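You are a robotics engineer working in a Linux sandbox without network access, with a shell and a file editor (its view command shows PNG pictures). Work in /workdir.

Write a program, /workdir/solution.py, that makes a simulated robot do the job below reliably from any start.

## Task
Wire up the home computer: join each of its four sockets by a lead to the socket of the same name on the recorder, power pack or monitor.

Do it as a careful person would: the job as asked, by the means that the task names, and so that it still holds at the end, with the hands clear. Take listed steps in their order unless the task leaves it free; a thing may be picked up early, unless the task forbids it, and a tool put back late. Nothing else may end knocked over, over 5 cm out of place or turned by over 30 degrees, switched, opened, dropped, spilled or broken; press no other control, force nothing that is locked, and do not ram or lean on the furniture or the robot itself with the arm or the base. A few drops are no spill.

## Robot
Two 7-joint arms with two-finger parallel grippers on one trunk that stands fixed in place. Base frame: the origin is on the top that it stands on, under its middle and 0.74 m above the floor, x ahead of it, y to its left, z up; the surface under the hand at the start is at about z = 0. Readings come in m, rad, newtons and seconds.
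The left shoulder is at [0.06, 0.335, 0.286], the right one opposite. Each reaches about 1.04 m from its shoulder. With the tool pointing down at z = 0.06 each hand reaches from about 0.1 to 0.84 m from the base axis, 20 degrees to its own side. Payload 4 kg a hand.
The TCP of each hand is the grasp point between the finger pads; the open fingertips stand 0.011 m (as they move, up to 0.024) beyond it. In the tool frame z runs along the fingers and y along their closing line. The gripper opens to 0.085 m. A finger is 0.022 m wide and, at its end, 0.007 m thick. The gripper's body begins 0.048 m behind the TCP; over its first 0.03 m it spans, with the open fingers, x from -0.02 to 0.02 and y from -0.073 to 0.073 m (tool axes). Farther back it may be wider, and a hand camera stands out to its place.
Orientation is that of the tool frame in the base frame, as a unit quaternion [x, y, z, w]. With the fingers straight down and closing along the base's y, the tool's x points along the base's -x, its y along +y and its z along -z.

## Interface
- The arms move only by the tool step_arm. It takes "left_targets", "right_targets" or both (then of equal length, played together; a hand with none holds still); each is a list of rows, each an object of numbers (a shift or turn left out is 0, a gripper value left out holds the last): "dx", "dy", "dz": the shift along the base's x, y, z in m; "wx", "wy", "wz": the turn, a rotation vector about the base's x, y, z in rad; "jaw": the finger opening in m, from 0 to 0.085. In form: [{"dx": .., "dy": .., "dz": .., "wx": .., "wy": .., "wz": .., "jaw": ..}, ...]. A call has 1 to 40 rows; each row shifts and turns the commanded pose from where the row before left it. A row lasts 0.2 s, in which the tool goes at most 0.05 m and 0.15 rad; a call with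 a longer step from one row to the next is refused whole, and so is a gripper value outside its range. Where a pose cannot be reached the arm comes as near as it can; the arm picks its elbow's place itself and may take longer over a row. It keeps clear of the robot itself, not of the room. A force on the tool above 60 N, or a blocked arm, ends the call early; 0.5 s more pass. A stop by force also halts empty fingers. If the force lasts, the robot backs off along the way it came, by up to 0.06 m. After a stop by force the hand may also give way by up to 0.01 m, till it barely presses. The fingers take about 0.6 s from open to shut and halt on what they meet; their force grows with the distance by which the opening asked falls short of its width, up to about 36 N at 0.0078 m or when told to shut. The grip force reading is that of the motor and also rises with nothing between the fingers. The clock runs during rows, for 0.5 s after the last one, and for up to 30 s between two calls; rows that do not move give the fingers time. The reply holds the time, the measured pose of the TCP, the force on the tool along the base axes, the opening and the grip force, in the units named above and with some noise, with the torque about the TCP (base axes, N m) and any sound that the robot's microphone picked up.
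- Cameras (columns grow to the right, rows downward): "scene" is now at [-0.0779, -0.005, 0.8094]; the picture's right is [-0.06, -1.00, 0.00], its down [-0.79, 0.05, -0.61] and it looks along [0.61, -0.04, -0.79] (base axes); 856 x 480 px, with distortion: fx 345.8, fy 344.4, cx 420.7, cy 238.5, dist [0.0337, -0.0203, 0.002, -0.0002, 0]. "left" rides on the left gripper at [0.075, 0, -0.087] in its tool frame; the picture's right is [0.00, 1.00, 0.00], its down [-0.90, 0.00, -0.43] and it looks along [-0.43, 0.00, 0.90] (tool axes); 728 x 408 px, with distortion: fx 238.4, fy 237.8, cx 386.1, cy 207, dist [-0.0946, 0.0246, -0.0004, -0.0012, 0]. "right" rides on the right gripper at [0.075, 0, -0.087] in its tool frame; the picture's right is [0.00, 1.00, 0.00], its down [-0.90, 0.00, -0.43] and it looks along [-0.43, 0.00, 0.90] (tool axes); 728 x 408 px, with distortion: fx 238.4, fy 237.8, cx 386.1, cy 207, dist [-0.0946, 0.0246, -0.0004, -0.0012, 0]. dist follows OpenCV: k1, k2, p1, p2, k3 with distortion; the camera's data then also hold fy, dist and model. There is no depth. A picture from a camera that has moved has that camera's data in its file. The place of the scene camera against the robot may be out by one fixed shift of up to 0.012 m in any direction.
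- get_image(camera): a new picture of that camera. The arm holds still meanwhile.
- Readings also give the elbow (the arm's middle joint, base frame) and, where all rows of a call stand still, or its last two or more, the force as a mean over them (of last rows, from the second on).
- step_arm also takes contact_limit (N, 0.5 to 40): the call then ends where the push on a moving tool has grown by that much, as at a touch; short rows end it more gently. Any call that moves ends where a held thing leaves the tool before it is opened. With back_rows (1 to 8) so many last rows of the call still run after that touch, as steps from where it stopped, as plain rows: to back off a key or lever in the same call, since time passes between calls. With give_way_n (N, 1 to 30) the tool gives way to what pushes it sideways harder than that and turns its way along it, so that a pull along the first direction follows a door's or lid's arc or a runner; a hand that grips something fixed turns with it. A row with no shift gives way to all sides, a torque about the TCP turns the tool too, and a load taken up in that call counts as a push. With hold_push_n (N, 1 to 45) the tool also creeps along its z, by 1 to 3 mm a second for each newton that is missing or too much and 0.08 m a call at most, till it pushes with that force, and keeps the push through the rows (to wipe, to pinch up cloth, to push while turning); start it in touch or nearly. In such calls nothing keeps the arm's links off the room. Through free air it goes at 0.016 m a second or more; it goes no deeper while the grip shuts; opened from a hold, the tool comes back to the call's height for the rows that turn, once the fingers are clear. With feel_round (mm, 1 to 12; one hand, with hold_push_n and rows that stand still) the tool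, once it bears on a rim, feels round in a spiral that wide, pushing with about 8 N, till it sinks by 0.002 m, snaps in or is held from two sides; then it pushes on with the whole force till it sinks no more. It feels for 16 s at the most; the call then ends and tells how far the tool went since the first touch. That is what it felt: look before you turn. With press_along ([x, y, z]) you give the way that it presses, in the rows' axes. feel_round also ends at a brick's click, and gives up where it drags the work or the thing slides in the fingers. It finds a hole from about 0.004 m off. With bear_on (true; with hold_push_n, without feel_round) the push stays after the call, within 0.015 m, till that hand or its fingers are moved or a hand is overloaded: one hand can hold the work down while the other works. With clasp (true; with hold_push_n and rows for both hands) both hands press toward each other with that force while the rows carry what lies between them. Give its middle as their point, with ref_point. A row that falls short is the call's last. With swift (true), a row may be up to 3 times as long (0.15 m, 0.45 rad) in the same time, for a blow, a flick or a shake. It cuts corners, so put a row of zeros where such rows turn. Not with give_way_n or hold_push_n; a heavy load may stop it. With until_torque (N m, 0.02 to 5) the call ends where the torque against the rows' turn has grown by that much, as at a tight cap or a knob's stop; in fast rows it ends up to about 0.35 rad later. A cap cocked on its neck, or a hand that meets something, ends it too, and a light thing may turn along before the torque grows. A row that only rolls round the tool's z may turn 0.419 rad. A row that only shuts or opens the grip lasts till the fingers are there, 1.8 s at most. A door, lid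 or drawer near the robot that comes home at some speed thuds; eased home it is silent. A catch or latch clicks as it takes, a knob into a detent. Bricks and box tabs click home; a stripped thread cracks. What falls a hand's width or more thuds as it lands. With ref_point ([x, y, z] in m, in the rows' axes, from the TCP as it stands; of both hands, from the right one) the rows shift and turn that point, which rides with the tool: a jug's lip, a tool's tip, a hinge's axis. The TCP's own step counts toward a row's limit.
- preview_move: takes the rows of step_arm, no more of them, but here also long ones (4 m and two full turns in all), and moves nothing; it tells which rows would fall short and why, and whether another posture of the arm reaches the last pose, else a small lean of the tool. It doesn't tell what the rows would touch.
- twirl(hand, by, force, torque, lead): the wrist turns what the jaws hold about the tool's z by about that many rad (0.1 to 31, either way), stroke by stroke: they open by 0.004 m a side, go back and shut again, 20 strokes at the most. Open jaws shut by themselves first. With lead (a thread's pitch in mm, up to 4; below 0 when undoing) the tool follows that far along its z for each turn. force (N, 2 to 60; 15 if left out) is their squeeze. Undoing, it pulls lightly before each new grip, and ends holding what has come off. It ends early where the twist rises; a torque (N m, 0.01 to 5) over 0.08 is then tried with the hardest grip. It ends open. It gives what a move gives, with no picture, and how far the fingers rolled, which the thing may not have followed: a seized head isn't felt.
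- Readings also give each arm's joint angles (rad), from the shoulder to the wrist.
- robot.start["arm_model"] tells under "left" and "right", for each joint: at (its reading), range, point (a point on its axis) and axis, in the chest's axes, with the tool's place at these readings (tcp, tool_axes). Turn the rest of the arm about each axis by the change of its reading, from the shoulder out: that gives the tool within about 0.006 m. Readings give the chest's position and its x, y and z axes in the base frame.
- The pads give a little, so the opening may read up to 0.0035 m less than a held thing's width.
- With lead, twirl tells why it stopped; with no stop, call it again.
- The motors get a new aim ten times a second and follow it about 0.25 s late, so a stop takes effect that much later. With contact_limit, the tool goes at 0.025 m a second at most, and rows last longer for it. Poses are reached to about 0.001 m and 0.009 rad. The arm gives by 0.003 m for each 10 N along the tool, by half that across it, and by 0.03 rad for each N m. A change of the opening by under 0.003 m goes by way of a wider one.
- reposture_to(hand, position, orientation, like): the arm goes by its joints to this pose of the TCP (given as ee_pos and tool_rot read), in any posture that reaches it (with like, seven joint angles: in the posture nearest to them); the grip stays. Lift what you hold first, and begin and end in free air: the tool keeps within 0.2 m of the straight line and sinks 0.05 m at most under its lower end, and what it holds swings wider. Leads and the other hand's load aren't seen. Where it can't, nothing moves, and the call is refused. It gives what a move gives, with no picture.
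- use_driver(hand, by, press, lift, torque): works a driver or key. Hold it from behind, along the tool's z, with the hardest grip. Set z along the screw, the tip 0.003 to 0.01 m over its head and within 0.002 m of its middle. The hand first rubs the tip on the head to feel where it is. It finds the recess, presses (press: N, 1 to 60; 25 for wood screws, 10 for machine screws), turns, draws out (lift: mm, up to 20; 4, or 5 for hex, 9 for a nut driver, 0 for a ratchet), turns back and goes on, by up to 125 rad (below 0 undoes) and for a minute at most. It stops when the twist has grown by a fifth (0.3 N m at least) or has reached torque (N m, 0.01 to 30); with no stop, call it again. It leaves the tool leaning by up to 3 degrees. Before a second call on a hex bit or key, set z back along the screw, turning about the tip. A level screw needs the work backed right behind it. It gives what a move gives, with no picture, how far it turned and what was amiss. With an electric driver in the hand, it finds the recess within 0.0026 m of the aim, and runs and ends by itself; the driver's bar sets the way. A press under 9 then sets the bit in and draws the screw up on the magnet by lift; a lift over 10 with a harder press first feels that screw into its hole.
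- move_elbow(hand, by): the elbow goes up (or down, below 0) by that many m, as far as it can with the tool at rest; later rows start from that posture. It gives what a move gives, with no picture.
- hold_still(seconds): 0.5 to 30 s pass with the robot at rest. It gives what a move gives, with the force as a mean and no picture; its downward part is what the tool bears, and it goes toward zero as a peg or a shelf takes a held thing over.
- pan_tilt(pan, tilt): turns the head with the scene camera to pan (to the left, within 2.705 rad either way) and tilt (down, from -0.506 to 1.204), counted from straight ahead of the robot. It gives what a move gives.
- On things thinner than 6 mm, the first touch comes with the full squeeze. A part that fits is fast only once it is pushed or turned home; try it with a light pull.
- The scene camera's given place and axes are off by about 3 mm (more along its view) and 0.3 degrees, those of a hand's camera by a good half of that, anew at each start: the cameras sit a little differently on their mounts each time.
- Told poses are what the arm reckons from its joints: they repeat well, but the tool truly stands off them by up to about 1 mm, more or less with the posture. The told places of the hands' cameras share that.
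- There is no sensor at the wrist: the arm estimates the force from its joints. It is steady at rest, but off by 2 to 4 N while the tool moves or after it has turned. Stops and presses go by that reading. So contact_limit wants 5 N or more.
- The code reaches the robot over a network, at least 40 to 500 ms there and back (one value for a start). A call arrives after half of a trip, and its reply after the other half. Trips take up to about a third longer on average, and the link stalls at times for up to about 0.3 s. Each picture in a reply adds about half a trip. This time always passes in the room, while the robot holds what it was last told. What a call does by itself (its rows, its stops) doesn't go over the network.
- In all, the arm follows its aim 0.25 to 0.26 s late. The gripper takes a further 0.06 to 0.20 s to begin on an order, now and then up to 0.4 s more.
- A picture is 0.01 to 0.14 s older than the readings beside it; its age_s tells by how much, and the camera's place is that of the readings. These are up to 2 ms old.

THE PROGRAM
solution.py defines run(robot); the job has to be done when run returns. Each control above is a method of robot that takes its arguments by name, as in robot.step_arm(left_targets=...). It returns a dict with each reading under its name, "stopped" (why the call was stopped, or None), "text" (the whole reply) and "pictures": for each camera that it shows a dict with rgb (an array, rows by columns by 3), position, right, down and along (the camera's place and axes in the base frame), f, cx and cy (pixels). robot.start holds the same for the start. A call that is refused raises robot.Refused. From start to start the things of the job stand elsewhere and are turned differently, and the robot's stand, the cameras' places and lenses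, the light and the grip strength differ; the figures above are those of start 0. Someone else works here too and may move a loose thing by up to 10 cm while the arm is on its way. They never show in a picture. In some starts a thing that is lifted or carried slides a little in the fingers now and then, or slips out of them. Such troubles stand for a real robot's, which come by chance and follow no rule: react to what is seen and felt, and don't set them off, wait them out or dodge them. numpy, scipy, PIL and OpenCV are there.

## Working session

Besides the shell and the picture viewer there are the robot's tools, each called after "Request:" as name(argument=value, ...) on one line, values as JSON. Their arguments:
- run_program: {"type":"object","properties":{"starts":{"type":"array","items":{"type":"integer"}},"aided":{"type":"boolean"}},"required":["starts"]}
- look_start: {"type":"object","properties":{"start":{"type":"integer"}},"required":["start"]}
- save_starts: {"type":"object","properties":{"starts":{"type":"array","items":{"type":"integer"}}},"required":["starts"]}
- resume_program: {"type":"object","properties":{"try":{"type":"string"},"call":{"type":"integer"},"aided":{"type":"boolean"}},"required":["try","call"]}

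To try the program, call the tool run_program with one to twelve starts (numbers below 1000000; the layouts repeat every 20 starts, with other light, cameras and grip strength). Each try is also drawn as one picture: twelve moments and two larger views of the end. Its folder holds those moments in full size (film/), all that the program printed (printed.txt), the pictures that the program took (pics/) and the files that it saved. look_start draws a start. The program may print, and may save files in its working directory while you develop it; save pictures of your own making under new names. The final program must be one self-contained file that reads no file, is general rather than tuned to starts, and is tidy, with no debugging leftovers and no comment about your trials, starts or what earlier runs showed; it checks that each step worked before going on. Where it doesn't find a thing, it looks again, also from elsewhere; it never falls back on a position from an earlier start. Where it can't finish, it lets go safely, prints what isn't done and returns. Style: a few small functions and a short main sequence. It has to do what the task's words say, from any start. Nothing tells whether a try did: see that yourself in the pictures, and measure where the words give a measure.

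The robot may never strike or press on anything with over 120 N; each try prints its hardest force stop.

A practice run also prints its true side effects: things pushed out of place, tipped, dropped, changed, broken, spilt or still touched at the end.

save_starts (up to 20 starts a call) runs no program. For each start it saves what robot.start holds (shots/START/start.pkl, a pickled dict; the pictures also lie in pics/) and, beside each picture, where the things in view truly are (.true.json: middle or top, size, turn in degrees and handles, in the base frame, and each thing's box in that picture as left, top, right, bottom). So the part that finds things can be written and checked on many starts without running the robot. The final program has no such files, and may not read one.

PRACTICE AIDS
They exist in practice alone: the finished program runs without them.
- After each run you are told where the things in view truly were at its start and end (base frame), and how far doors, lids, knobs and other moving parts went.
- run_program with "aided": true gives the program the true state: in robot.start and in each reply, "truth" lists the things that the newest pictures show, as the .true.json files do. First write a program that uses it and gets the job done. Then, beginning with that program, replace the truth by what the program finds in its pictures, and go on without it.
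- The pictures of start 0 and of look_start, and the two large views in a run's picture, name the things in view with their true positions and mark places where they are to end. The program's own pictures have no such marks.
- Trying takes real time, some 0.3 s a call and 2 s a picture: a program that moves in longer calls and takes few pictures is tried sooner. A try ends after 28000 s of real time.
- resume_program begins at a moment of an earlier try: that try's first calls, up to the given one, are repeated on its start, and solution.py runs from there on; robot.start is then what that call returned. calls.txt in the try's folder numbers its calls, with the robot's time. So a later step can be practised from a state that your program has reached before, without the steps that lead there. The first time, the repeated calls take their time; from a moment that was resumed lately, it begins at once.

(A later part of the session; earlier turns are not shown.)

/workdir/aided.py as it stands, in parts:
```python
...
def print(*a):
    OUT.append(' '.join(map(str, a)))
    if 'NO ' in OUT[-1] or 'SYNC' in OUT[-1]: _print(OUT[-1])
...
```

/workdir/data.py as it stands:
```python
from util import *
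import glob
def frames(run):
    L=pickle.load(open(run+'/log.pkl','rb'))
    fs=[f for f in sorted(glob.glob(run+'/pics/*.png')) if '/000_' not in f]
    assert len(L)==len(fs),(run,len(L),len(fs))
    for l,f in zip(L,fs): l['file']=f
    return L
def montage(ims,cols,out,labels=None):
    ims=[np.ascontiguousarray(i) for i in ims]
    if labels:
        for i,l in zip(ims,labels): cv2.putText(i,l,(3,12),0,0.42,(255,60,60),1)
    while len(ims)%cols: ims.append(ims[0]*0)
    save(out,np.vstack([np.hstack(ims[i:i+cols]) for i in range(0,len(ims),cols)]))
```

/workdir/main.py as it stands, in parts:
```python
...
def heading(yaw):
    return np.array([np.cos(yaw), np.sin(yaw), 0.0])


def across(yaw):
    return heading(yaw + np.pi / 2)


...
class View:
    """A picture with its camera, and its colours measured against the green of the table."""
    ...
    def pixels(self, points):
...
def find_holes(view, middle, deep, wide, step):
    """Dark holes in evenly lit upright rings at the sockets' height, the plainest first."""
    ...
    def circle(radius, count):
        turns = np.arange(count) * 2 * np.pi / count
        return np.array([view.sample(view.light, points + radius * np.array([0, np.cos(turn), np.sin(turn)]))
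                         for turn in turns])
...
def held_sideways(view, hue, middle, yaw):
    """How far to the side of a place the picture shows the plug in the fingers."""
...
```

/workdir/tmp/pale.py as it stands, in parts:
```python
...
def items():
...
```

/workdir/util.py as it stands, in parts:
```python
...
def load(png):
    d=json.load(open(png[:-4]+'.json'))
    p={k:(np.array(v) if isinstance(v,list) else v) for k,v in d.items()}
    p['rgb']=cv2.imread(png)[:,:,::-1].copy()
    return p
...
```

```bash
cd /workdir && ls runs/025_start5200 | head; ls runs/025_start5200/pics | head -40; cat tmp/v.py; sed -n 1,70p runs/025_start5200/calls.txt | awk '{printf "%s | ", $0}'
```

```text
calls.txt
film
film.png
pics
printed.txt
solution.py
000_left.json
000_left.png
000_right.json
000_right.png
000_scene.json
000_scene.png
013_left.json
013_left.png
016_left.json
016_left.png
020_right.json
020_right.png
022_right.json
022_right.png
025_right.json
025_right.png
027_left.json
027_left.png
031_left.json
031_left.png
033_left.json
033_left.png
040_left.json
040_left.png
067_left.json
067_left.png
069_left.json
069_left.png
071_left.json
071_left.png
083_left.json
083_left.png
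086_left.json
086_left.png
090_right.json
090_right.png
092_right.json
092_right.png
095_right.json
095_right.png
import sys; sys.path.insert(0,'/workdir')
from data import *
r=sys.argv[1]; ns=[int(x) for x in sys.argv[2:]]
L={l['n']:l for l in frames(r)}
montage([load(L[n]['file'])['rgb'] for n in ns],2,'tmp/a.png',[f"{n} {L[n]['tag']}" for n in ns])
1 2.5 s move_elbow | 2 3.2 s step_arm | 3 5.1 s step_arm | 4 14.3 s reposture_to | 5 16.2 s move_elbow | 6 17.0 s step_arm | 7 18.0 s step_arm | 8 26.3 s reposture_to | 9 28.6 s step_arm | 10 28.7 s get_image | 11 33.5 s step_arm | 12 33.5 s get_image | 13 38.0 s step_arm | 14 40.8 s step_arm | 15 40.8 s get_image | 16 45.3 s step_arm | 17 45.4 s get_image | 18 49.1 s step_arm | 19 49.1 s get_image | 20 52.1 s step_arm | 21 52.2 s get_image | 22 54.4 s step_arm | 23 56.0 s step_arm | 24 56.0 s get_image | 25 58.1 s step_arm | 26 58.1 s get_image | 27 59.3 s step_arm | 28 61.4 s step_arm | 29 62.4 s step_arm | 30 73.2 s step_arm | 31 73.2 s get_image | 32 74.5 s step_arm | 33 75.4 s step_arm | 34 76.4 s step_arm | 35 77.3 s step_arm | 36 78.3 s step_arm | 37 79.2 s step_arm | 38 80.2 s step_arm | 39 80.9 s step_arm | 40 81.7 s step_arm | 41 82.4 s step_arm | 42 83.2 s step_arm | 43 83.9 s step_arm | 44 84.7 s step_arm | 45 85.4 s step_arm | 46 86.2 s step_arm | 47 86.9 s step_arm | 48 88.1 s step_arm | 49 89.2 s step_arm | 50 90.1 s step_arm | 51 91.5 s step_arm | 52 93.0 s step_arm | 53 94.9 s step_arm | 54 94.9 s get_image | 55 96.0 s step_arm | 56 96.1 s get_image | 57 97.4 s step_arm | 58 97.5 s get_image | 59 98.5 s move_elbow | 60 99.3 s step_arm | 61 110.4 s step_arm | 62 112.3 s reposture_to | 63 113.2 s move_elbow | 64 113.9 s step_arm | 65 117.9 s step_arm | 66 118.8 s reposture_to | 67 121.2 s step_arm | 68 121.2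 s get_image | 69 125.7 s step_arm | 70 125.8 s get_image | 
```

View /workdir/runs/025_start5200/film.png

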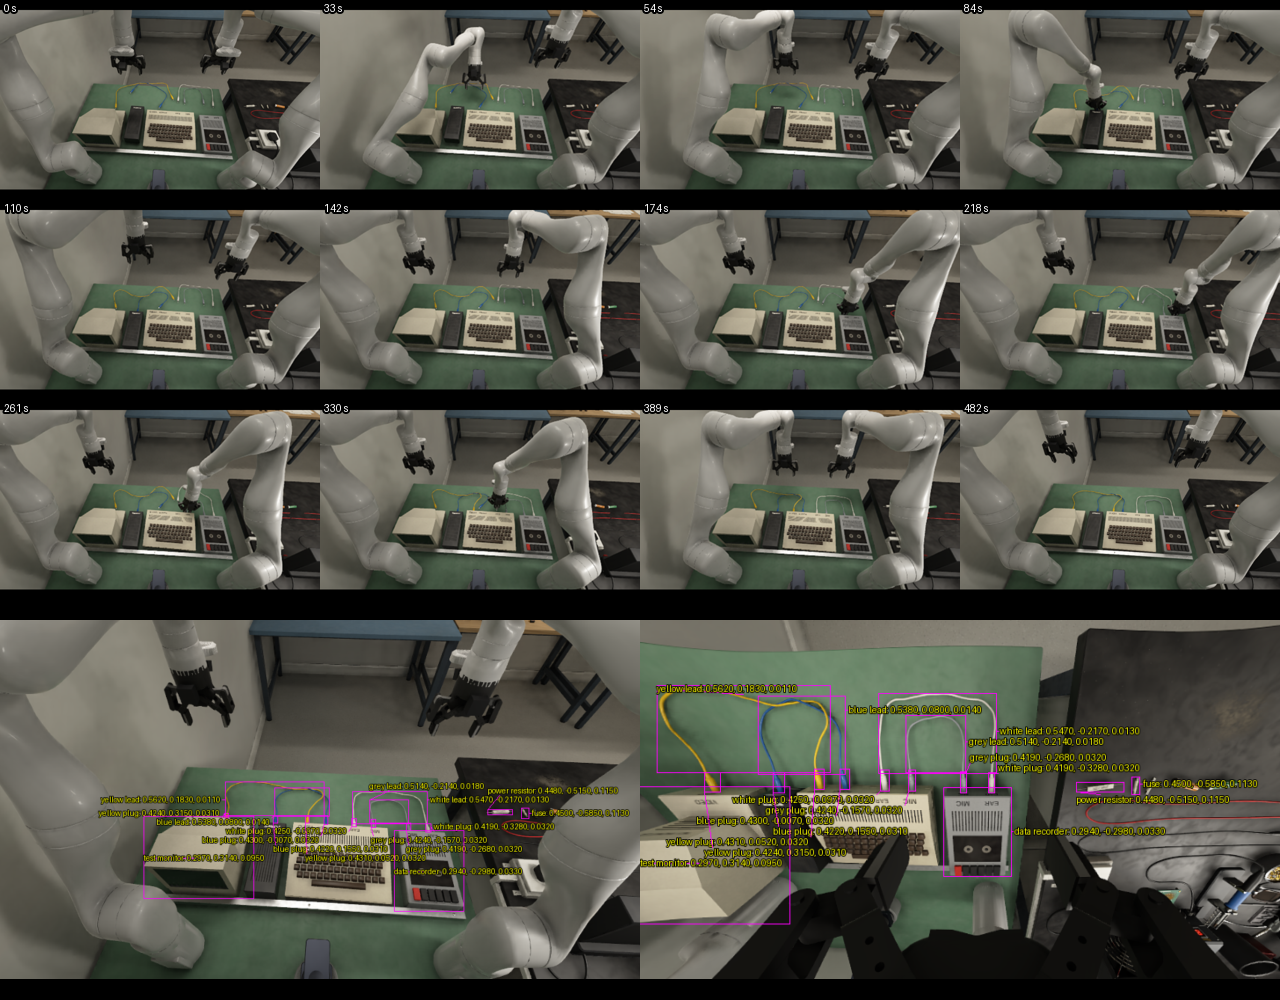

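```bash
cd /workdir && cat main.py shim.py > solution.py
```

```text
(no output)
```

Request:
run_program(starts=[5200,5209], aided=true)

```text
start 5200: the program ran to its end; ended at 438 s after 292 calls; force stops 0; side effects: none; picture: runs/026_start5200/film.png
truly, at the start (base frame, m): white lead middle [0.665, -0.245, -0.003]; white plug middle [0.556, -0.112, 0.006], turned 83.0 degrees; white plug middle [0.528, -0.348, 0.006], turned 83.0 degrees; grey lead middle [0.635, -0.221, 0.003]; grey plug middle [0.543, -0.155, 0.006], turned 90.0 degrees; grey plug middle [0.542, -0.285, 0.006], turned 90.0 degrees; blue lead middle [0.647, 0.074, 0.002]; blue plug middle [0.494, 0.01, 0.006], turned 65.0 degrees; blue plug middle [0.616, 0.224, 0.006], turned 67.0 degrees; yellow lead middle [0.658, 0.155, -0.001]; yellow plug middle [0.571, -0.069, 0.006], turned 111.0 degrees; yellow plug middle [0.474, 0.312, 0.006], turned 101.0 degrees; power pack middle [0.335, 0.156, 0.031], turned 89.0 degrees; power resistor middle [0.448, -0.515, 0.115], turned 98.0 degrees; test monitor middle [0.297, 0.314, 0.095], turned 90.0 degrees; data recorder middle [0.295, -0.297, 0.033], turned 90.0 degrees
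truly, at the end (base frame, m): white lead middle [0.543, -0.212, 0.012]; white plug middle [0.419, -0.09, 0.032], turned 90.0 degrees; white plug middle [0.419, -0.328, 0.032], turned 90.0 degrees; grey lead middle [0.511, -0.209, 0.018]; grey plug middle [0.419, -0.15, 0.032], turned 90.0 degrees; grey plug middle [0.419, -0.268, 0.032], turned 90.0 degrees; blue lead middle [0.553, 0.078, 0.014]; blue plug middle [0.421, 0.0, 0.032], turned 90.0 degrees; blue plug middle [0.462, 0.153, 0.032], turned 90.0 degrees; yellow lead middle [0.566, 0.179, 0.011]; yellow plug middle [0.421, 0.059, 0.032], turned 89.0 degrees; yellow plug middle [0.424, 0.315, 0.032], turned 91.0 degrees; power resistor middle [0.448, -0.515, 0.115], turned 98.0 degrees; test monitor middle [0.297, 0.314, 0.095], turned 90.0 degrees; fuse middle [0.45, -0.585, 0.113], turned -175.0 degrees; data recorder middle [0.294, -0.298, 0.033], turned 90.0 degrees
All four leads are plugged in.

start 5209: the program ran to its end; ended at 512 s after 292 calls; force stops 0; side effects: none; picture: runs/026_start5209/film.png
truly, at the start (base frame, m): white lead middle [0.611, -0.258, 0.002]; white plug middle [0.506, -0.121, 0.006], turned 81.0 degrees; white plug middle [0.469, -0.358, 0.006], turned 81.0 degrees; grey lead middle [0.604, -0.235, 0.003]; grey plug middle [0.504, -0.183, 0.006], turned 98.0 degrees; grey plug middle [0.522, -0.312, 0.006], turned 98.0 degrees; blue lead middle [0.614, 0.136, 0.002]; blue plug middle [0.488, 0.036, 0.006], turned 78.0 degrees; blue plug middle [0.542, 0.28, 0.006], turned 78.0 degrees; yellow lead middle [0.638, 0.153, 0.002]; yellow plug middle [0.497, -0.039, 0.006], turned 88.0 degrees; yellow plug middle [0.511, 0.356, 0.006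], turned 88.0 degrees; power pack middle [0.295, 0.165, 0.031], turned 90.0 degrees; home computer middle [0.302, -0.055, 0.032], turned 88.0 degrees; data recorder middle [0.295, -0.297, 0.033], turned 90.0 degrees; test monitor middle [0.297, 0.324, 0.095], turned 89.0 degrees
truly, at the end (base frame, m): white lead middle [0.547, -0.221, 0.012]; white plug middle [0.423, -0.103, 0.032], turned 88.0 degrees; white plug middle [0.419, -0.328, 0.032], turned 90.0 degrees; grey lead middle [0.512, -0.217, 0.019]; grey plug middle [0.421, -0.163, 0.032], turned 89.0 degrees; grey plug middle [0.419, -0.268, 0.032], turned 90.0 degrees; blue lead middle [0.534, 0.077, 0.014]; blue plug middle [0.428, -0.013, 0.032], turned 88.0 degrees; blue plug middle [0.421, 0.166, 0.032], turned 90.0 degrees; yellow lead middle [0.578, 0.168, 0.01]; yellow plug middle [0.43, 0.047, 0.032], turned 87.0 degrees; yellow plug middle [0.424, 0.322, 0.032], turned 89.0 degrees; power resistor middle [0.448, -0.515, 0.115], turned 98.0 degrees; test monitor middle [0.297, 0.324, 0.095], turned 89.0 degrees; fuse middle [0.45, -0.585, 0.113], turned -175.0 degrees; data recorder middle [0.294, -0.298, 0.033], turned 90.0 degrees
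All four leads are plugged in.
```

```bash
cd /workdir && cat util.py | head -30; cat > tmp/lu.py <<'E'
import sys,glob,json; sys.path.insert(0,'/workdir')
import numpy as np
for f in sorted(glob.glob(sys.argv[1]+'/pics/*.json')):
    if 'true' in f or 'scene' in f: continue
    j=json.load(open(f))
    r,d,a=(np.array(j[k]) for k in('right','down','along'))
    x=-0.90*d-0.43*a; z=-0.43*d+0.90*a; x/=np.linalg.norm(x); z/=np.linalg.norm(z)
    tcp=np.array(j['position'])-0.075*x+0.087*z
    if tcp[2]<0.07: print(f[-14:],tcp.round(4))
E
python3 tmp/lu.py runs/025_start5200; echo; python3 tmp/lu.py runs/025_start5209; grep -A24 -m1 "## held_sideways" runs/026_start5200/out.txt | cut -c1-170
```

```text
import numpy as np, cv2, pickle, json
from scipy.spatial.transform import Rotation as Rot
np.set_printoptions(precision=4, suppress=True, linewidth=160)
def load(png):
    d=json.load(open(png[:-4]+'.json'))
    p={k:(np.array(v) if isinstance(v,list) else v) for k,v in d.items()}
    p['rgb']=cv2.imread(png)[:,:,::-1].copy()
    return p
def KR(p):
    K=np.array([[p['f'],0,p['cx']],[0,p.get('fy',p['f']),p['cy']],[0,0,1]])
    return K,np.array([p['right'],p['down'],p['along']])
def proj(p,X):
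    X=np.asarray(X,float); K,R=KR(p)
    c=(X-p['position'])@R.T
    x=c[...,0]/c[...,2];y=c[...,1]/c[...,2]
    k1,k2,p1,p2,k3=p['dist'];r2=x*x+y*y
    s=1+k1*r2+k2*r2*r2+k3*r2**3
    return np.stack([K[0,0]*(x*s+2*p1*x*y+p2*(r2+2*x*x))+K[0,2],K[1,1]*(y*s+p1*(r2+2*y*y)+2*p2*x*y)+K[1,2]],-1)
def ray(p,uv):
    K,R=KR(p)
    n=cv2.undistortPointsIter(np.array(uv,float).reshape(-1,1,2),K,np.array(p['dist'],float),None,None,(3,50,1e-9)).reshape(-1,2)
    d=np.c_[n,np.ones(len(n))]@R
    return (d/np.linalg.norm(d,axis=1)[:,None]).squeeze()
def tri(obs):
    A=np.zeros((3,3));b=np.zeros(3)
    for p,uv in obs:
        d=ray(p,uv);M=np.eye(3)-np.outer(d,d);A+=M;b+=M@p['position']
    X=np.linalg.solve(A,b)
    return X,[proj(p,X)-uv for p,uv in obs]
def warp(p,o,u,v,nu,nv):
/040_left.json [0.4936 0.1542 0.0524]
109_right.json [ 0.4595 -0.2635  0.0523]
144_right.json [ 0.4595 -0.3229  0.0517]
178_right.json [ 0.475  -0.1547  0.0519]
/212_left.json [0.4703 0.0524 0.052 ]
243_right.json [ 0.4708 -0.0943  0.0533]
/277_left.json [ 0.4622 -0.0056  0.0522]
/279_left.json [ 0.4623 -0.0092  0.0521]
/309_left.json [0.4558 0.318  0.0519]

041_right.json [ 0.4602 -0.2662  0.0524]
/079_left.json [0.4549 0.1683 0.0524]
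113_right.json [ 0.4599 -0.3259  0.0523]
148_right.json [ 0.4633 -0.1647  0.0524]
182_right.json [ 0.4627 -0.1071  0.0526]
/220_left.json [0.4568 0.3258 0.0519]
/275_left.json [0.4567 0.3244 0.0523]
/325_left.json [ 0.4615 -0.0121  0.0526]
/355_left.json [0.4627 0.0485 0.0527]
## held_sideways 0.002499999999999956
 32 l line_up/shift          t=74.5 at=[0.4796 0.1535 0.0514] cmd=[-14.4  -2.1  -0.4] short=[-0.6  0.2 -0.2] F=[-1.0, 0.3, -0.7] w=0.0116    E [0.307 0.233 0.612]
 33 l push_home/shift        t=75.4 at=[0.4771 0.1534 0.0514] cmd=[-2.5  0.   0. ] short=[0.  0.1 0. ] F=[-1.3, 0.7, -1.5] w=0.0116    E [0.306 0.233 0.613]
 34 l push_home/shift        t=76.4 at=[0.4748 0.1531 0.051 ] cmd=[-2.5  0.   0. ] short=[-0.2  0.3  0.4] F=[-1.0, 1.4, -2.2] w=0.0116    E [0.305 0.232 0.614]
 35 l push_home/shift        t=77.3 at=[0.4725 0.1535 0.0507] cmd=[-2.5  0.   0. ] short=[-0.2 -0.4  0.3] F=[-1.1, 1.3, -2.4] w=0.0116    E [0.304 0.232 0.614]
 36 l push_home/shift        t=78.3 at=[0.4701 0.1533 0.0517] cmd=[-2.5  0.   0. ] short=[-0.1  0.2 -1. ] F=[-0.5, -0.7, -0.9] w=0.0116    E [0.303 0.233 0.616]
 37 l push_home/shift        t=79.2 at=[0.4689 0.1533 0.0517] cmd=[-2.5  0.   0. ] short=[-1.3  0.   0. ] F=[0.8, -2.1, -1.7] w=0.0116    E [0.302 0.233 0.616]
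 38 l push_home/shift        t=80.2 at=[0.4674 0.1535 0.0516] cmd=[-2.5  0.   0. ] short=[-1.  -0.2  0.1] F=[3.1, -2.6, -1.8] w=0.0116    E [0.301 0.233 0.617]
 39 l push_home/shift        t=80.9 at=[0.4601 0.1532 0.0519] cmd=[-11.2   0.1   0. ] short=[-3.9  0.4 -0.3] F=[9.8, 0.0, -4.4] w=0.0116 ['heard: snap']   E [0.295 0.231 
 40 l push_home/shift        t=81.9 at=[0.4604 0.1531 0.0515] cmd=[ 6.7 -0.1  0. ] short=[6.4 0.  0.4] F=[1.1, -0.3, 0.9] w=0.0116    E [0.298 0.232 0.618]
 41 l push_home/shift        t=83.0 at=[0.4606 0.1531 0.0514] cmd=[ 3.3 -0.   0. ] short=[ 3.1 -0.   0.1] F=[-5.3, 0.1, 1.1] w=0.0116    E [0.3   0.232 0.618]
 42 l push_home/shift        t=83.8 at=[0.4604 0.1531 0.0515] cmd=[-3.  0.  0.] short=[-2.8  0.  -0.1] F=[-1.5, 0.5, 0.1] w=0.0116    E [0.298 0.232 0.619]
## push_home Socket(POWER [0.445 0.156] -0.5 open)
 43 l let_go/set_jaw         t=84.9 at=[0.4606 0.1536 0.0512] cmd=[0 0 0] short=[-0.2 -0.5  0.3] F=[-1.4, 1.0, -0.9] w=0.0224    E [0.298 0.232 0.618]
 44 l let_go/shift           t=86.5 at=[0.4611 0.1537 0.1115] cmd=[-0.1 -0.1 60. ] short=[-0.6 -0.2 -0.3] F=[-2.2, 0.6, -2.3] w=0.0224    E [0.262 0.248 0.646]
 45 l inspect/travel         t=88.2 at=[0.5046 0.1557 0.0994] cmd=[ 43.9   1.8 -11.5] short=[ 0.4 -0.2  0.6] F=[-2.2, 1.4, -1.7] w=0.0853    E [0.334 0.248 0.594]
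 46 picture left plug_in/inspect 
## inspect Socket(POWER [0.445 0.156] -0.5 F)
 47 l loose_plugs/travel     t=90.4 at=[0.5818 0.1039 0.2206] cmd=[ 77.4 -51.2 120.6] short=[ 0.2  0.6 -0.6] F=[-1.3, 0.0, -2.1] w=0.0853    E [0.33  0.228 0.592]
 48 picture left work/loose_plugs 
 49 r loose_plugs/travel     t=93.0 at=[ 0.5722 -0.2086  0.2199] cmd=[ 72.  120.6 -59.7] short=[ 0.2 -1.  -0.3] F=[-2.3, 0.7, 3.5] w=0.0853    E [ 0.312 -0.283  0.62 ]
 50 picture right work/loose_plugs 
## loose_plugs [Plug(EAR [ 0.556 -0.11 ] yaw=-10 fit=0.88 crowd=0.000 clear=True pale=0.345), Plug(POWER [0.49  0.011] yaw=-30 fit=0.92 crowd=0.003 clear=True), Plug(MIC 
## next_job [Plug(MIC [ 0.542 -0.282] yaw=0 fit=0.86 crowd=0.000 clear=True pale=0.061), Socket(MIC [ 0.405 -0.263] 0.0 open)]
 51 l park/travel            t=95.8 at=[0.4999 0.3306 0.2798] cmd=[-81.8 226.1  59.4] short=[ 0.2  0.  -0.2] F=[-2.0, 1.3, -0.5] w=0.0853    E [0.201 0.333 0.682]
```

```bash
cd /workdir && cat > tmp/lu2.py <<'E'
import sys,glob,json; sys.path.insert(0,'/workdir')
import numpy as np, cv2
from util import load
import main as m
def tcp(j):
    r,d,a=(np.array(j[k]) for k in('right','down','along'))
    x=-0.90*d-0.43*a; z=-0.43*d+0.90*a; x/=np.linalg.norm(x); z/=np.linalg.norm(z)
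    return np.array(j['position'])-0.075*x+0.087*z, np.arctan2(x[1],x[0])
tiles=[]
for f,hue in [('runs/025_start5200/pics/040_left.png','blue'),(sorted(glob.glob('runs/026_start5200/pics/04*_left.png'))[0],'blue'),('runs/025_start5209/pics/220_left.png','yellow'),('runs/025_start5209/pics/275_left.png','yellow')]:
    p=load(f); v=m.View(p); t,yaw=tcp(p); mid=t-0.02*m.UP
    holes=m.find_holes(v,mid-0.049*m.heading(yaw),14,9,0.25)
    hs=m.held_sideways(v,hue,mid,yaw)
    print(f,t.round(4),np.degrees(yaw).round(1),[h.round(4) for h in holes[:3]],'side',round((holes[0]-mid)@m.across(yaw),4),'held',round(hs,4))
    u,w=v.pixels(holes[0]); 
    img=cv2.resize(p['rgb'][int(w)-130:int(w)+50,int(u)-90:int(u)+90],None,fx=3,fy=3,interpolation=cv2.INTER_CUBIC)
    cv2.circle(img,(int((u-int(u)+90.5)*3),int((w-int(w)+130.5)*3)),3,(255,0,0),1)
    tiles.append(img)
cv2.imwrite('tmp/a.png',np.vstack([np.hstack(tiles[:2]),np.hstack(tiles[2:])])[:,:,::-1])
E
python3 tmp/lu2.py; sed -n 165,200p runs/025_start5209/calls.txt | awk '{printf "%s | ", $0}'
```

```text
runs/025_start5200/pics/040_left.png [0.4936 0.1542 0.0524] -1.6 [array([0.4461, 0.156 , 0.032 ])] side 0.0005 held 0.0021
runs/026_start5200/pics/040_left.png [0.4933 0.1559 0.0521] -0.3 [array([0.4461, 0.1565, 0.032 ])] side 0.0003 held 0.0023
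runs/025_start5209/pics/220_left.png [0.4568 0.3258 0.0519] -0.5 [array([0.408 , 0.3257, 0.032 ])] side -0.0005 held 0.0019
runs/025_start5209/pics/275_left.png [0.4567 0.3244 0.0523] -1.5 [array([0.4072, 0.3256, 0.032 ])] side -0.0 held 0.0022
165 276.6 s step_arm | 166 278.1 s step_arm | 167 279.1 s step_arm | 168 280.4 s step_arm | 169 281.8 s step_arm | 170 282.7 s step_arm | 171 284.0 s step_arm | 172 285.6 s step_arm | 173 286.9 s step_arm | 174 287.2 s get_image | 175 289.9 s step_arm | 176 290.2 s get_image | 177 293.4 s step_arm | 178 293.7 s get_image | 179 296.0 s step_arm | 180 298.3 s step_arm | 181 298.6 s get_image | 182 300.5 s step_arm | 183 300.8 s get_image | 184 302.2 s step_arm | 185 304.6 s step_arm | 186 305.7 s step_arm | 187 313.6 s step_arm | 188 313.8 s get_image | 189 315.4 s step_arm | 190 316.5 s step_arm | 191 317.7 s step_arm | 192 318.8 s step_arm | 193 320.0 s step_arm | 194 320.9 s step_arm | 195 322.6 s step_arm | 196 323.5 s step_arm | 197 325.1 s step_arm | 198 326.0 s step_arm | 199 327.6 s step_arm | 200 328.5 s step_arm | 
```

View /workdir/tmp/a.png

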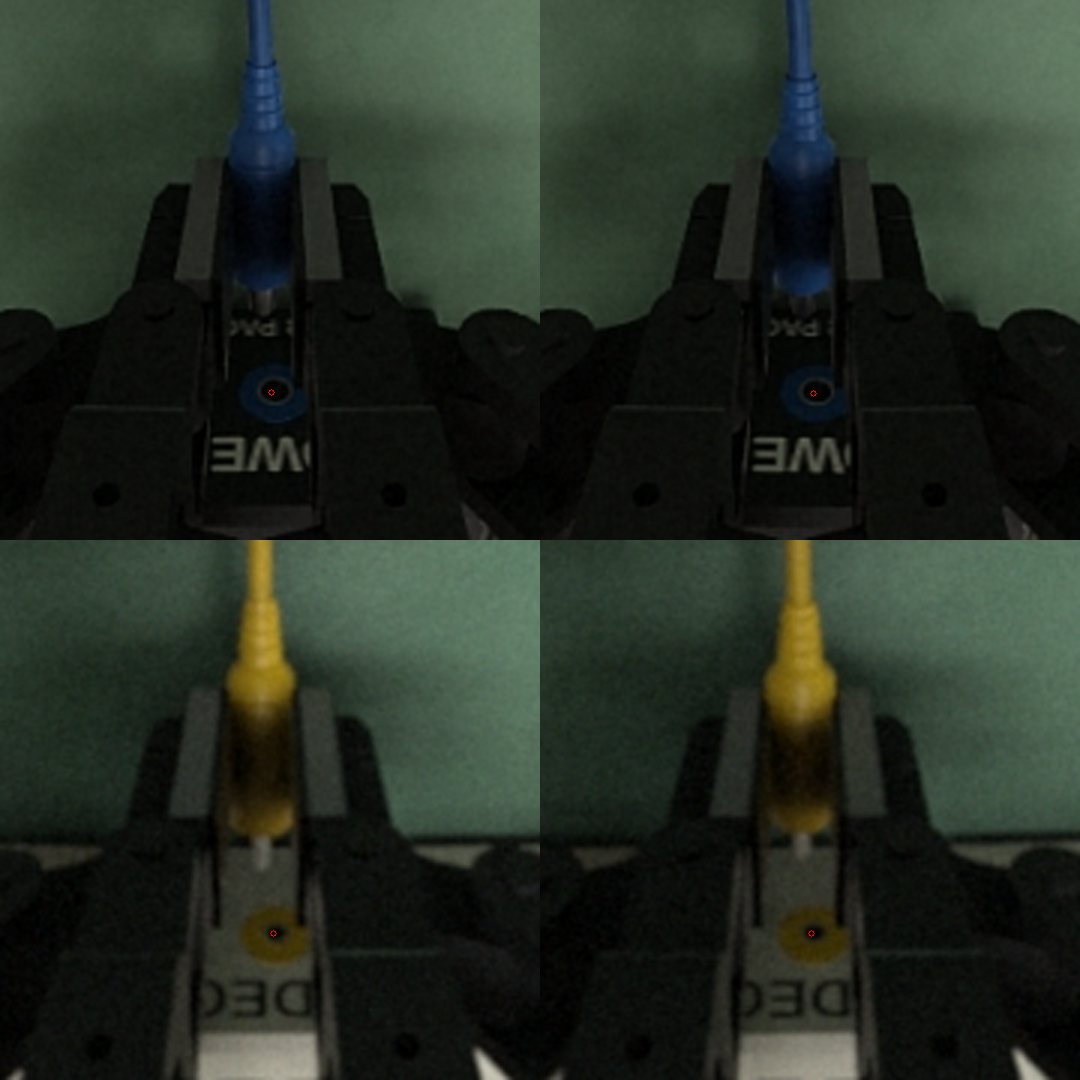

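```bash
cd /workdir && cat > tmp/strokes2.py <<'E'
import re,glob,numpy as np,collections,sys
rows=[]
for d in sorted(glob.glob('runs/019_*')+glob.glob('runs/023_*')+glob.glob('runs/026_*')+glob.glob('runs/013_*')+sys.argv[1:]):
    try: L=open(d+'/out.txt').read().split('\n')
    except FileNotFoundError: continue
    cur=[]
    for l in L:
        if 'line_up/shift' in l: cur=[l]
        elif 'push_home/shift' in l: cur.append(l)
        elif l.startswith('## push_home') or l.startswith('SETBACK in push_home'):
            def g(l,k): return np.array([float(x) for x in re.search(k+r'=\[([^\]]*)\]',l).group(1).replace(',',' ').split()])
            br=[x for x in cur[1:] if g(x,'cmd')[0]<-7]
            feel=cur.index(br[0])-1
            m=re.search(r'Socket\((\w+) \[\s*(\S+)\s+(\S+?)\s*\]',l)
            name=m.group(1) if m else 'FAIL'; y=float(m.group(3)) if m else 0
            dev={'POWER':'pack' if y>0.04 else 'comp','VIDEO':'mon' if y>0.15 else 'comp'}.get(name,'jack')
            slide=(float(m.group(2))+0.0155-g(cur[-1],'at')[0])*1000 if m else 0
            rows.append((dev,name,feel,len(br),round(slide,1),d[5:],[round(g(x,'F')[0],1) for x in br],g(cur[feel],'F').round(1)))
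for dev in('pack','mon','comp','jack'):
    R=[r for r in rows if r[0]==dev]
    print(dev,len(R),'pushes',sorted(collections.Counter(r[3] for r in R).items()),'feel',sorted(collections.Counter(r[2] for r in R).items()))
for r in rows:
    if r[0]=='pack' or r[3]>2 or r[2]<5: print(r)
E
python3 tmp/strokes2.py
```

```text
pack 31 pushes [(1, 31)] feel [(4, 4), (5, 13), (6, 13), (7, 1)]
mon 30 pushes [(1, 30)] feel [(4, 4), (5, 16), (6, 9), (7, 1)]
comp 61 pushes [(1, 54), (2, 7)] feel [(4, 7), (5, 33), (6, 16), (7, 4), (8, 1)]
jack 123 pushes [(1, 92), (2, 27), (3, 2), (4, 1), (5, 1)] feel [(4, 3), (5, 3), (6, 29), (7, 38), (8, 37), (9, 12), (10, 1)]
('pack', 'POWER', 5, 1, np.float64(-0.9), '013_start10', [np.float64(8.3)], array([ 4.8, -2.7, -2.5]))
('pack', 'POWER', 6, 1, np.float64(0.8), '013_start12', [np.float64(13.3)], array([ 8. ,  0.9, -3. ]))
('pack', 'POWER', 5, 1, np.float64(-0.8), '013_start15', [np.float64(10.1)], array([ 4.2,  1.2, -2.1]))
('pack', 'POWER', 6, 1, np.float64(0.7), '013_start16', [np.float64(11.6)], array([ 6.5,  1.1, -1.2]))
('pack', 'POWER', 4, 1, np.float64(-2.1), '013_start17', [np.float64(9.5)], array([ 4.7, -2.6, -3.1]))
('comp', 'VIDEO', 4, 2, np.float64(7.1), '013_start17', [np.float64(9.5), np.float64(8.3)], array([ 3.2, -1.8, -3.6]))
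('comp', 'POWER', 4, 1, np.float64(-1.2), '013_start17', [np.float64(11.1)], array([ 4.8, -0.6, -2.6]))
('mon', 'VIDEO', 4, 1, np.float64(-2.7), '013_start17', [np.float64(14.2)], array([ 6.7, -0.9, -1.3]))
('pack', 'POWER', 6, 1, np.float64(1.3), '013_start18', [np.float64(12.0)], array([ 6. ,  0.6, -1.8]))
('pack', 'POWER', 6, 1, np.float64(3.5), '013_start19', [np.float64(7.2)], array([ 7.6, -0.8, -0.8]))
('pack', 'POWER', 5, 1, np.float64(0.3), '013_start8', [np.float64(13.1)], array([ 6.8,  2.1, -0.7]))
('jack', 'FAIL', 10, 5, 0, '013_start8', [np.float64(18.5), np.float64(19.4), np.float64(18.7), np.float64(18.5), np.float64(20.2)], array([ 7.4,  3. , -0.6]))
('pack', 'POWER', 5, 1, np.float64(1.5), '019_start20', [np.float64(8.1)], array([ 5.2,  2. , -1.4]))
('pack', 'POWER', 5, 1, np.float64(-0.6), '019_start21', [np.float64(7.8)], array([ 3.2,  1.8, -1.2]))
('comp', 'VIDEO', 4, 1, np.float64(0.1), '019_start21', [np.float64(9.6)], array([5.1, 0.7, 0.4]))
('pack', 'POWER', 5, 1, np.float64(1.0), '019_start22', [np.float64(8.0)], array([ 3.6, -1.1, -1.2]))
('pack', 'POWER', 5, 1, np.float64(1.1), '019_start23', [np.float64(9.6)], array([ 4. ,  0.9, -4.5]))
('jack', 'MIC', 4, 2, np.float64(-0.2), '019_start23', [np.float64(10.4), np.float64(14.1)], array([ 4.5,  0.7, -2.3]))
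('comp', 'POWER', 4, 1, np.float64(-1.0), '019_start23', [np.float64(14.9)], array([ 7.5,  2.3, -3.3]))
('pack', 'POWER', 6, 1, np.float64(4.9), '019_start24', [np.float64(9.9)], array([ 8.3,  3.3, -1. ]))
('pack', 'POWER', 5, 1, np.float64(0.6), '019_start25', [np.float64(12.7)], array([ 7.1, -1.3,  0. ]))
('mon', 'VIDEO', 4, 1, np.float64(-1.1), '019_start25', [np.float64(10.5)], array([ 4.9,  0.6, -1.3]))
('pack', 'POWER', 4, 1, np.float64(-1.2), '019_start26', [np.float64(10.7)], array([ 4.2,  2.5, -2. ]))
('pack', 'POWER', 6, 1, np.float64(2.0), '019_start27', [np.float64(8.8)], array([ 5.3, -1.6, -1. ]))
('jack', 'EAR', 4, 2, np.float64(-0.8), '019_start27', [np.float64(11.9), np.float64(12.5)], array([ 2.2, -5.6, -2.3]))
('pack', 'POWER', 7, 1, np.float64(2.6), '019_start28', [np.float64(13.0)], array([7.4, 0.1, 0.7]))
('jack', 'EAR', 4, 2, np.float64(1.6), '019_start28', [np.float64(7.5), np.float64(16.6)], array([ 4.7, -3.1, -2.8]))
('pack', 'POWER', 6, 1, np.float64(1.6), '019_start29', [np.float64(10.4)], array([ 5.1, -1. ,  0.2]))
('pack', 'POWER', 5, 1, np.float64(0.6), '019_start31', [np.float64(8.4)], array([ 2.3, -1.4, -1.6]))
('pack', 'POWER', 6, 1, np.float64(2.6), '019_start33', [np.float64(8.0)], array([ 5.1,  0. , -2.2]))
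('pack', 'POWER', 6, 1, np.float64(1.9), '023_start30', [np.float64(7.7)], array([ 5.6,  1.9, -1.4]))
('comp', 'POWER', 4, 1, np.float64(0.1), '023_start32', [np.float64(8.9)], array([ 4. ,  1. , -0.5]))
('pack', 'POWER', 4, 1, np.float64(-1.5), '023_start32', [np.float64(9.0)], array([ 2.2, -0.9, -4.2]))
('mon', 'VIDEO', 4, 1, np.float64(-1.1), '023_start32', [np.float64(10.7)], array([ 7.1, -0.7,  0. ]))
('comp', 'VIDEO', 4, 1, np.float64(-2.1), '023_start32', [np.float64(13.1)], array([ 4.4, -0.2, -1.8]))
('jack', 'MIC', 7, 3, np.float64(14.7), '023_start34', [np.float64(6.0), np.float64(6.8), np.float64(12.5)], array([ 2.9, -3.5, -0.6]))
('pack', 'POWER', 6, 1, np.float64(1.2), '023_start34', [np.float64(7.7)], array([ 2.7,  1.6, -1.3]))
('pack', 'POWER', 5, 1, np.float64(0.6), '023_start35', [np.float64(10.3)], array([ 5.3, -0.5, -1.7]))
('pack', 'POWER', 4, 1, np.float64(0.0), '023_start36', [np.float64(11.4)], array([ 5.1,  0.8, -1.7]))
('pack', 'POWER', 5, 1, np.float64(0.6), '023_start37', [np.float64(11.3)], array([ 7.2, -3.2, -2.5]))
('comp', 'POWER', 4, 1, np.float64(-0.2), '023_start37', [np.float64(11.9)], array([4.5, 1.1, 0.6]))
('pack', 'POWER', 5, 1, np.float64(-0.1), '023_start38', [np.float64(11.3)], array([ 6.4,  1.5, -0.5]))
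('pack', 'POWER', 6, 1, np.float64(2.5), '023_start39', [np.float64(10.1)], array([ 6. , -0.9, -1. ]))
('mon', 'VIDEO', 4, 1, np.float64(-1.7), '023_start39', [np.float64(10.7)], array([ 4.6, -0.9, -1.4]))
('pack', 'POWER', 5, 1, np.float64(1.9), '023_start48', [np.float64(9.7)], array([ 3.4,  0.2, -2. ]))
('jack', 'MIC', 7, 3, np.float64(14.1), '023_start48', [np.float64(7.1), np.float64(5.3), np.float64(14.0)], array([ 4.5,  1.9, -2.2]))
('pack', 'POWER', 6, 1, np.float64(0.1), '026_start5200', [np.float64(9.8)], array([ 3.1, -2.6, -1.8]))
('jack', 'MIC', 7, 4, np.float64(15.7), '026_start5200', [np.float64(10.0), np.float64(7.3), np.float64(13.7), np.float64(17.9)], array([ 2.9, -0.2, -2.3]))
('pack', 'POWER', 6, 1, np.float64(0.7), '026_start5209', [np.float64(14.5)], array([ 6.9, -2.3, -1.6]))
```

```bash
cd /workdir && cp main.py solution.py && md5sum solution.py
```

```text
93ef71fe99eb6a44ca78c1b1f2bf4f6f  solution.py
```

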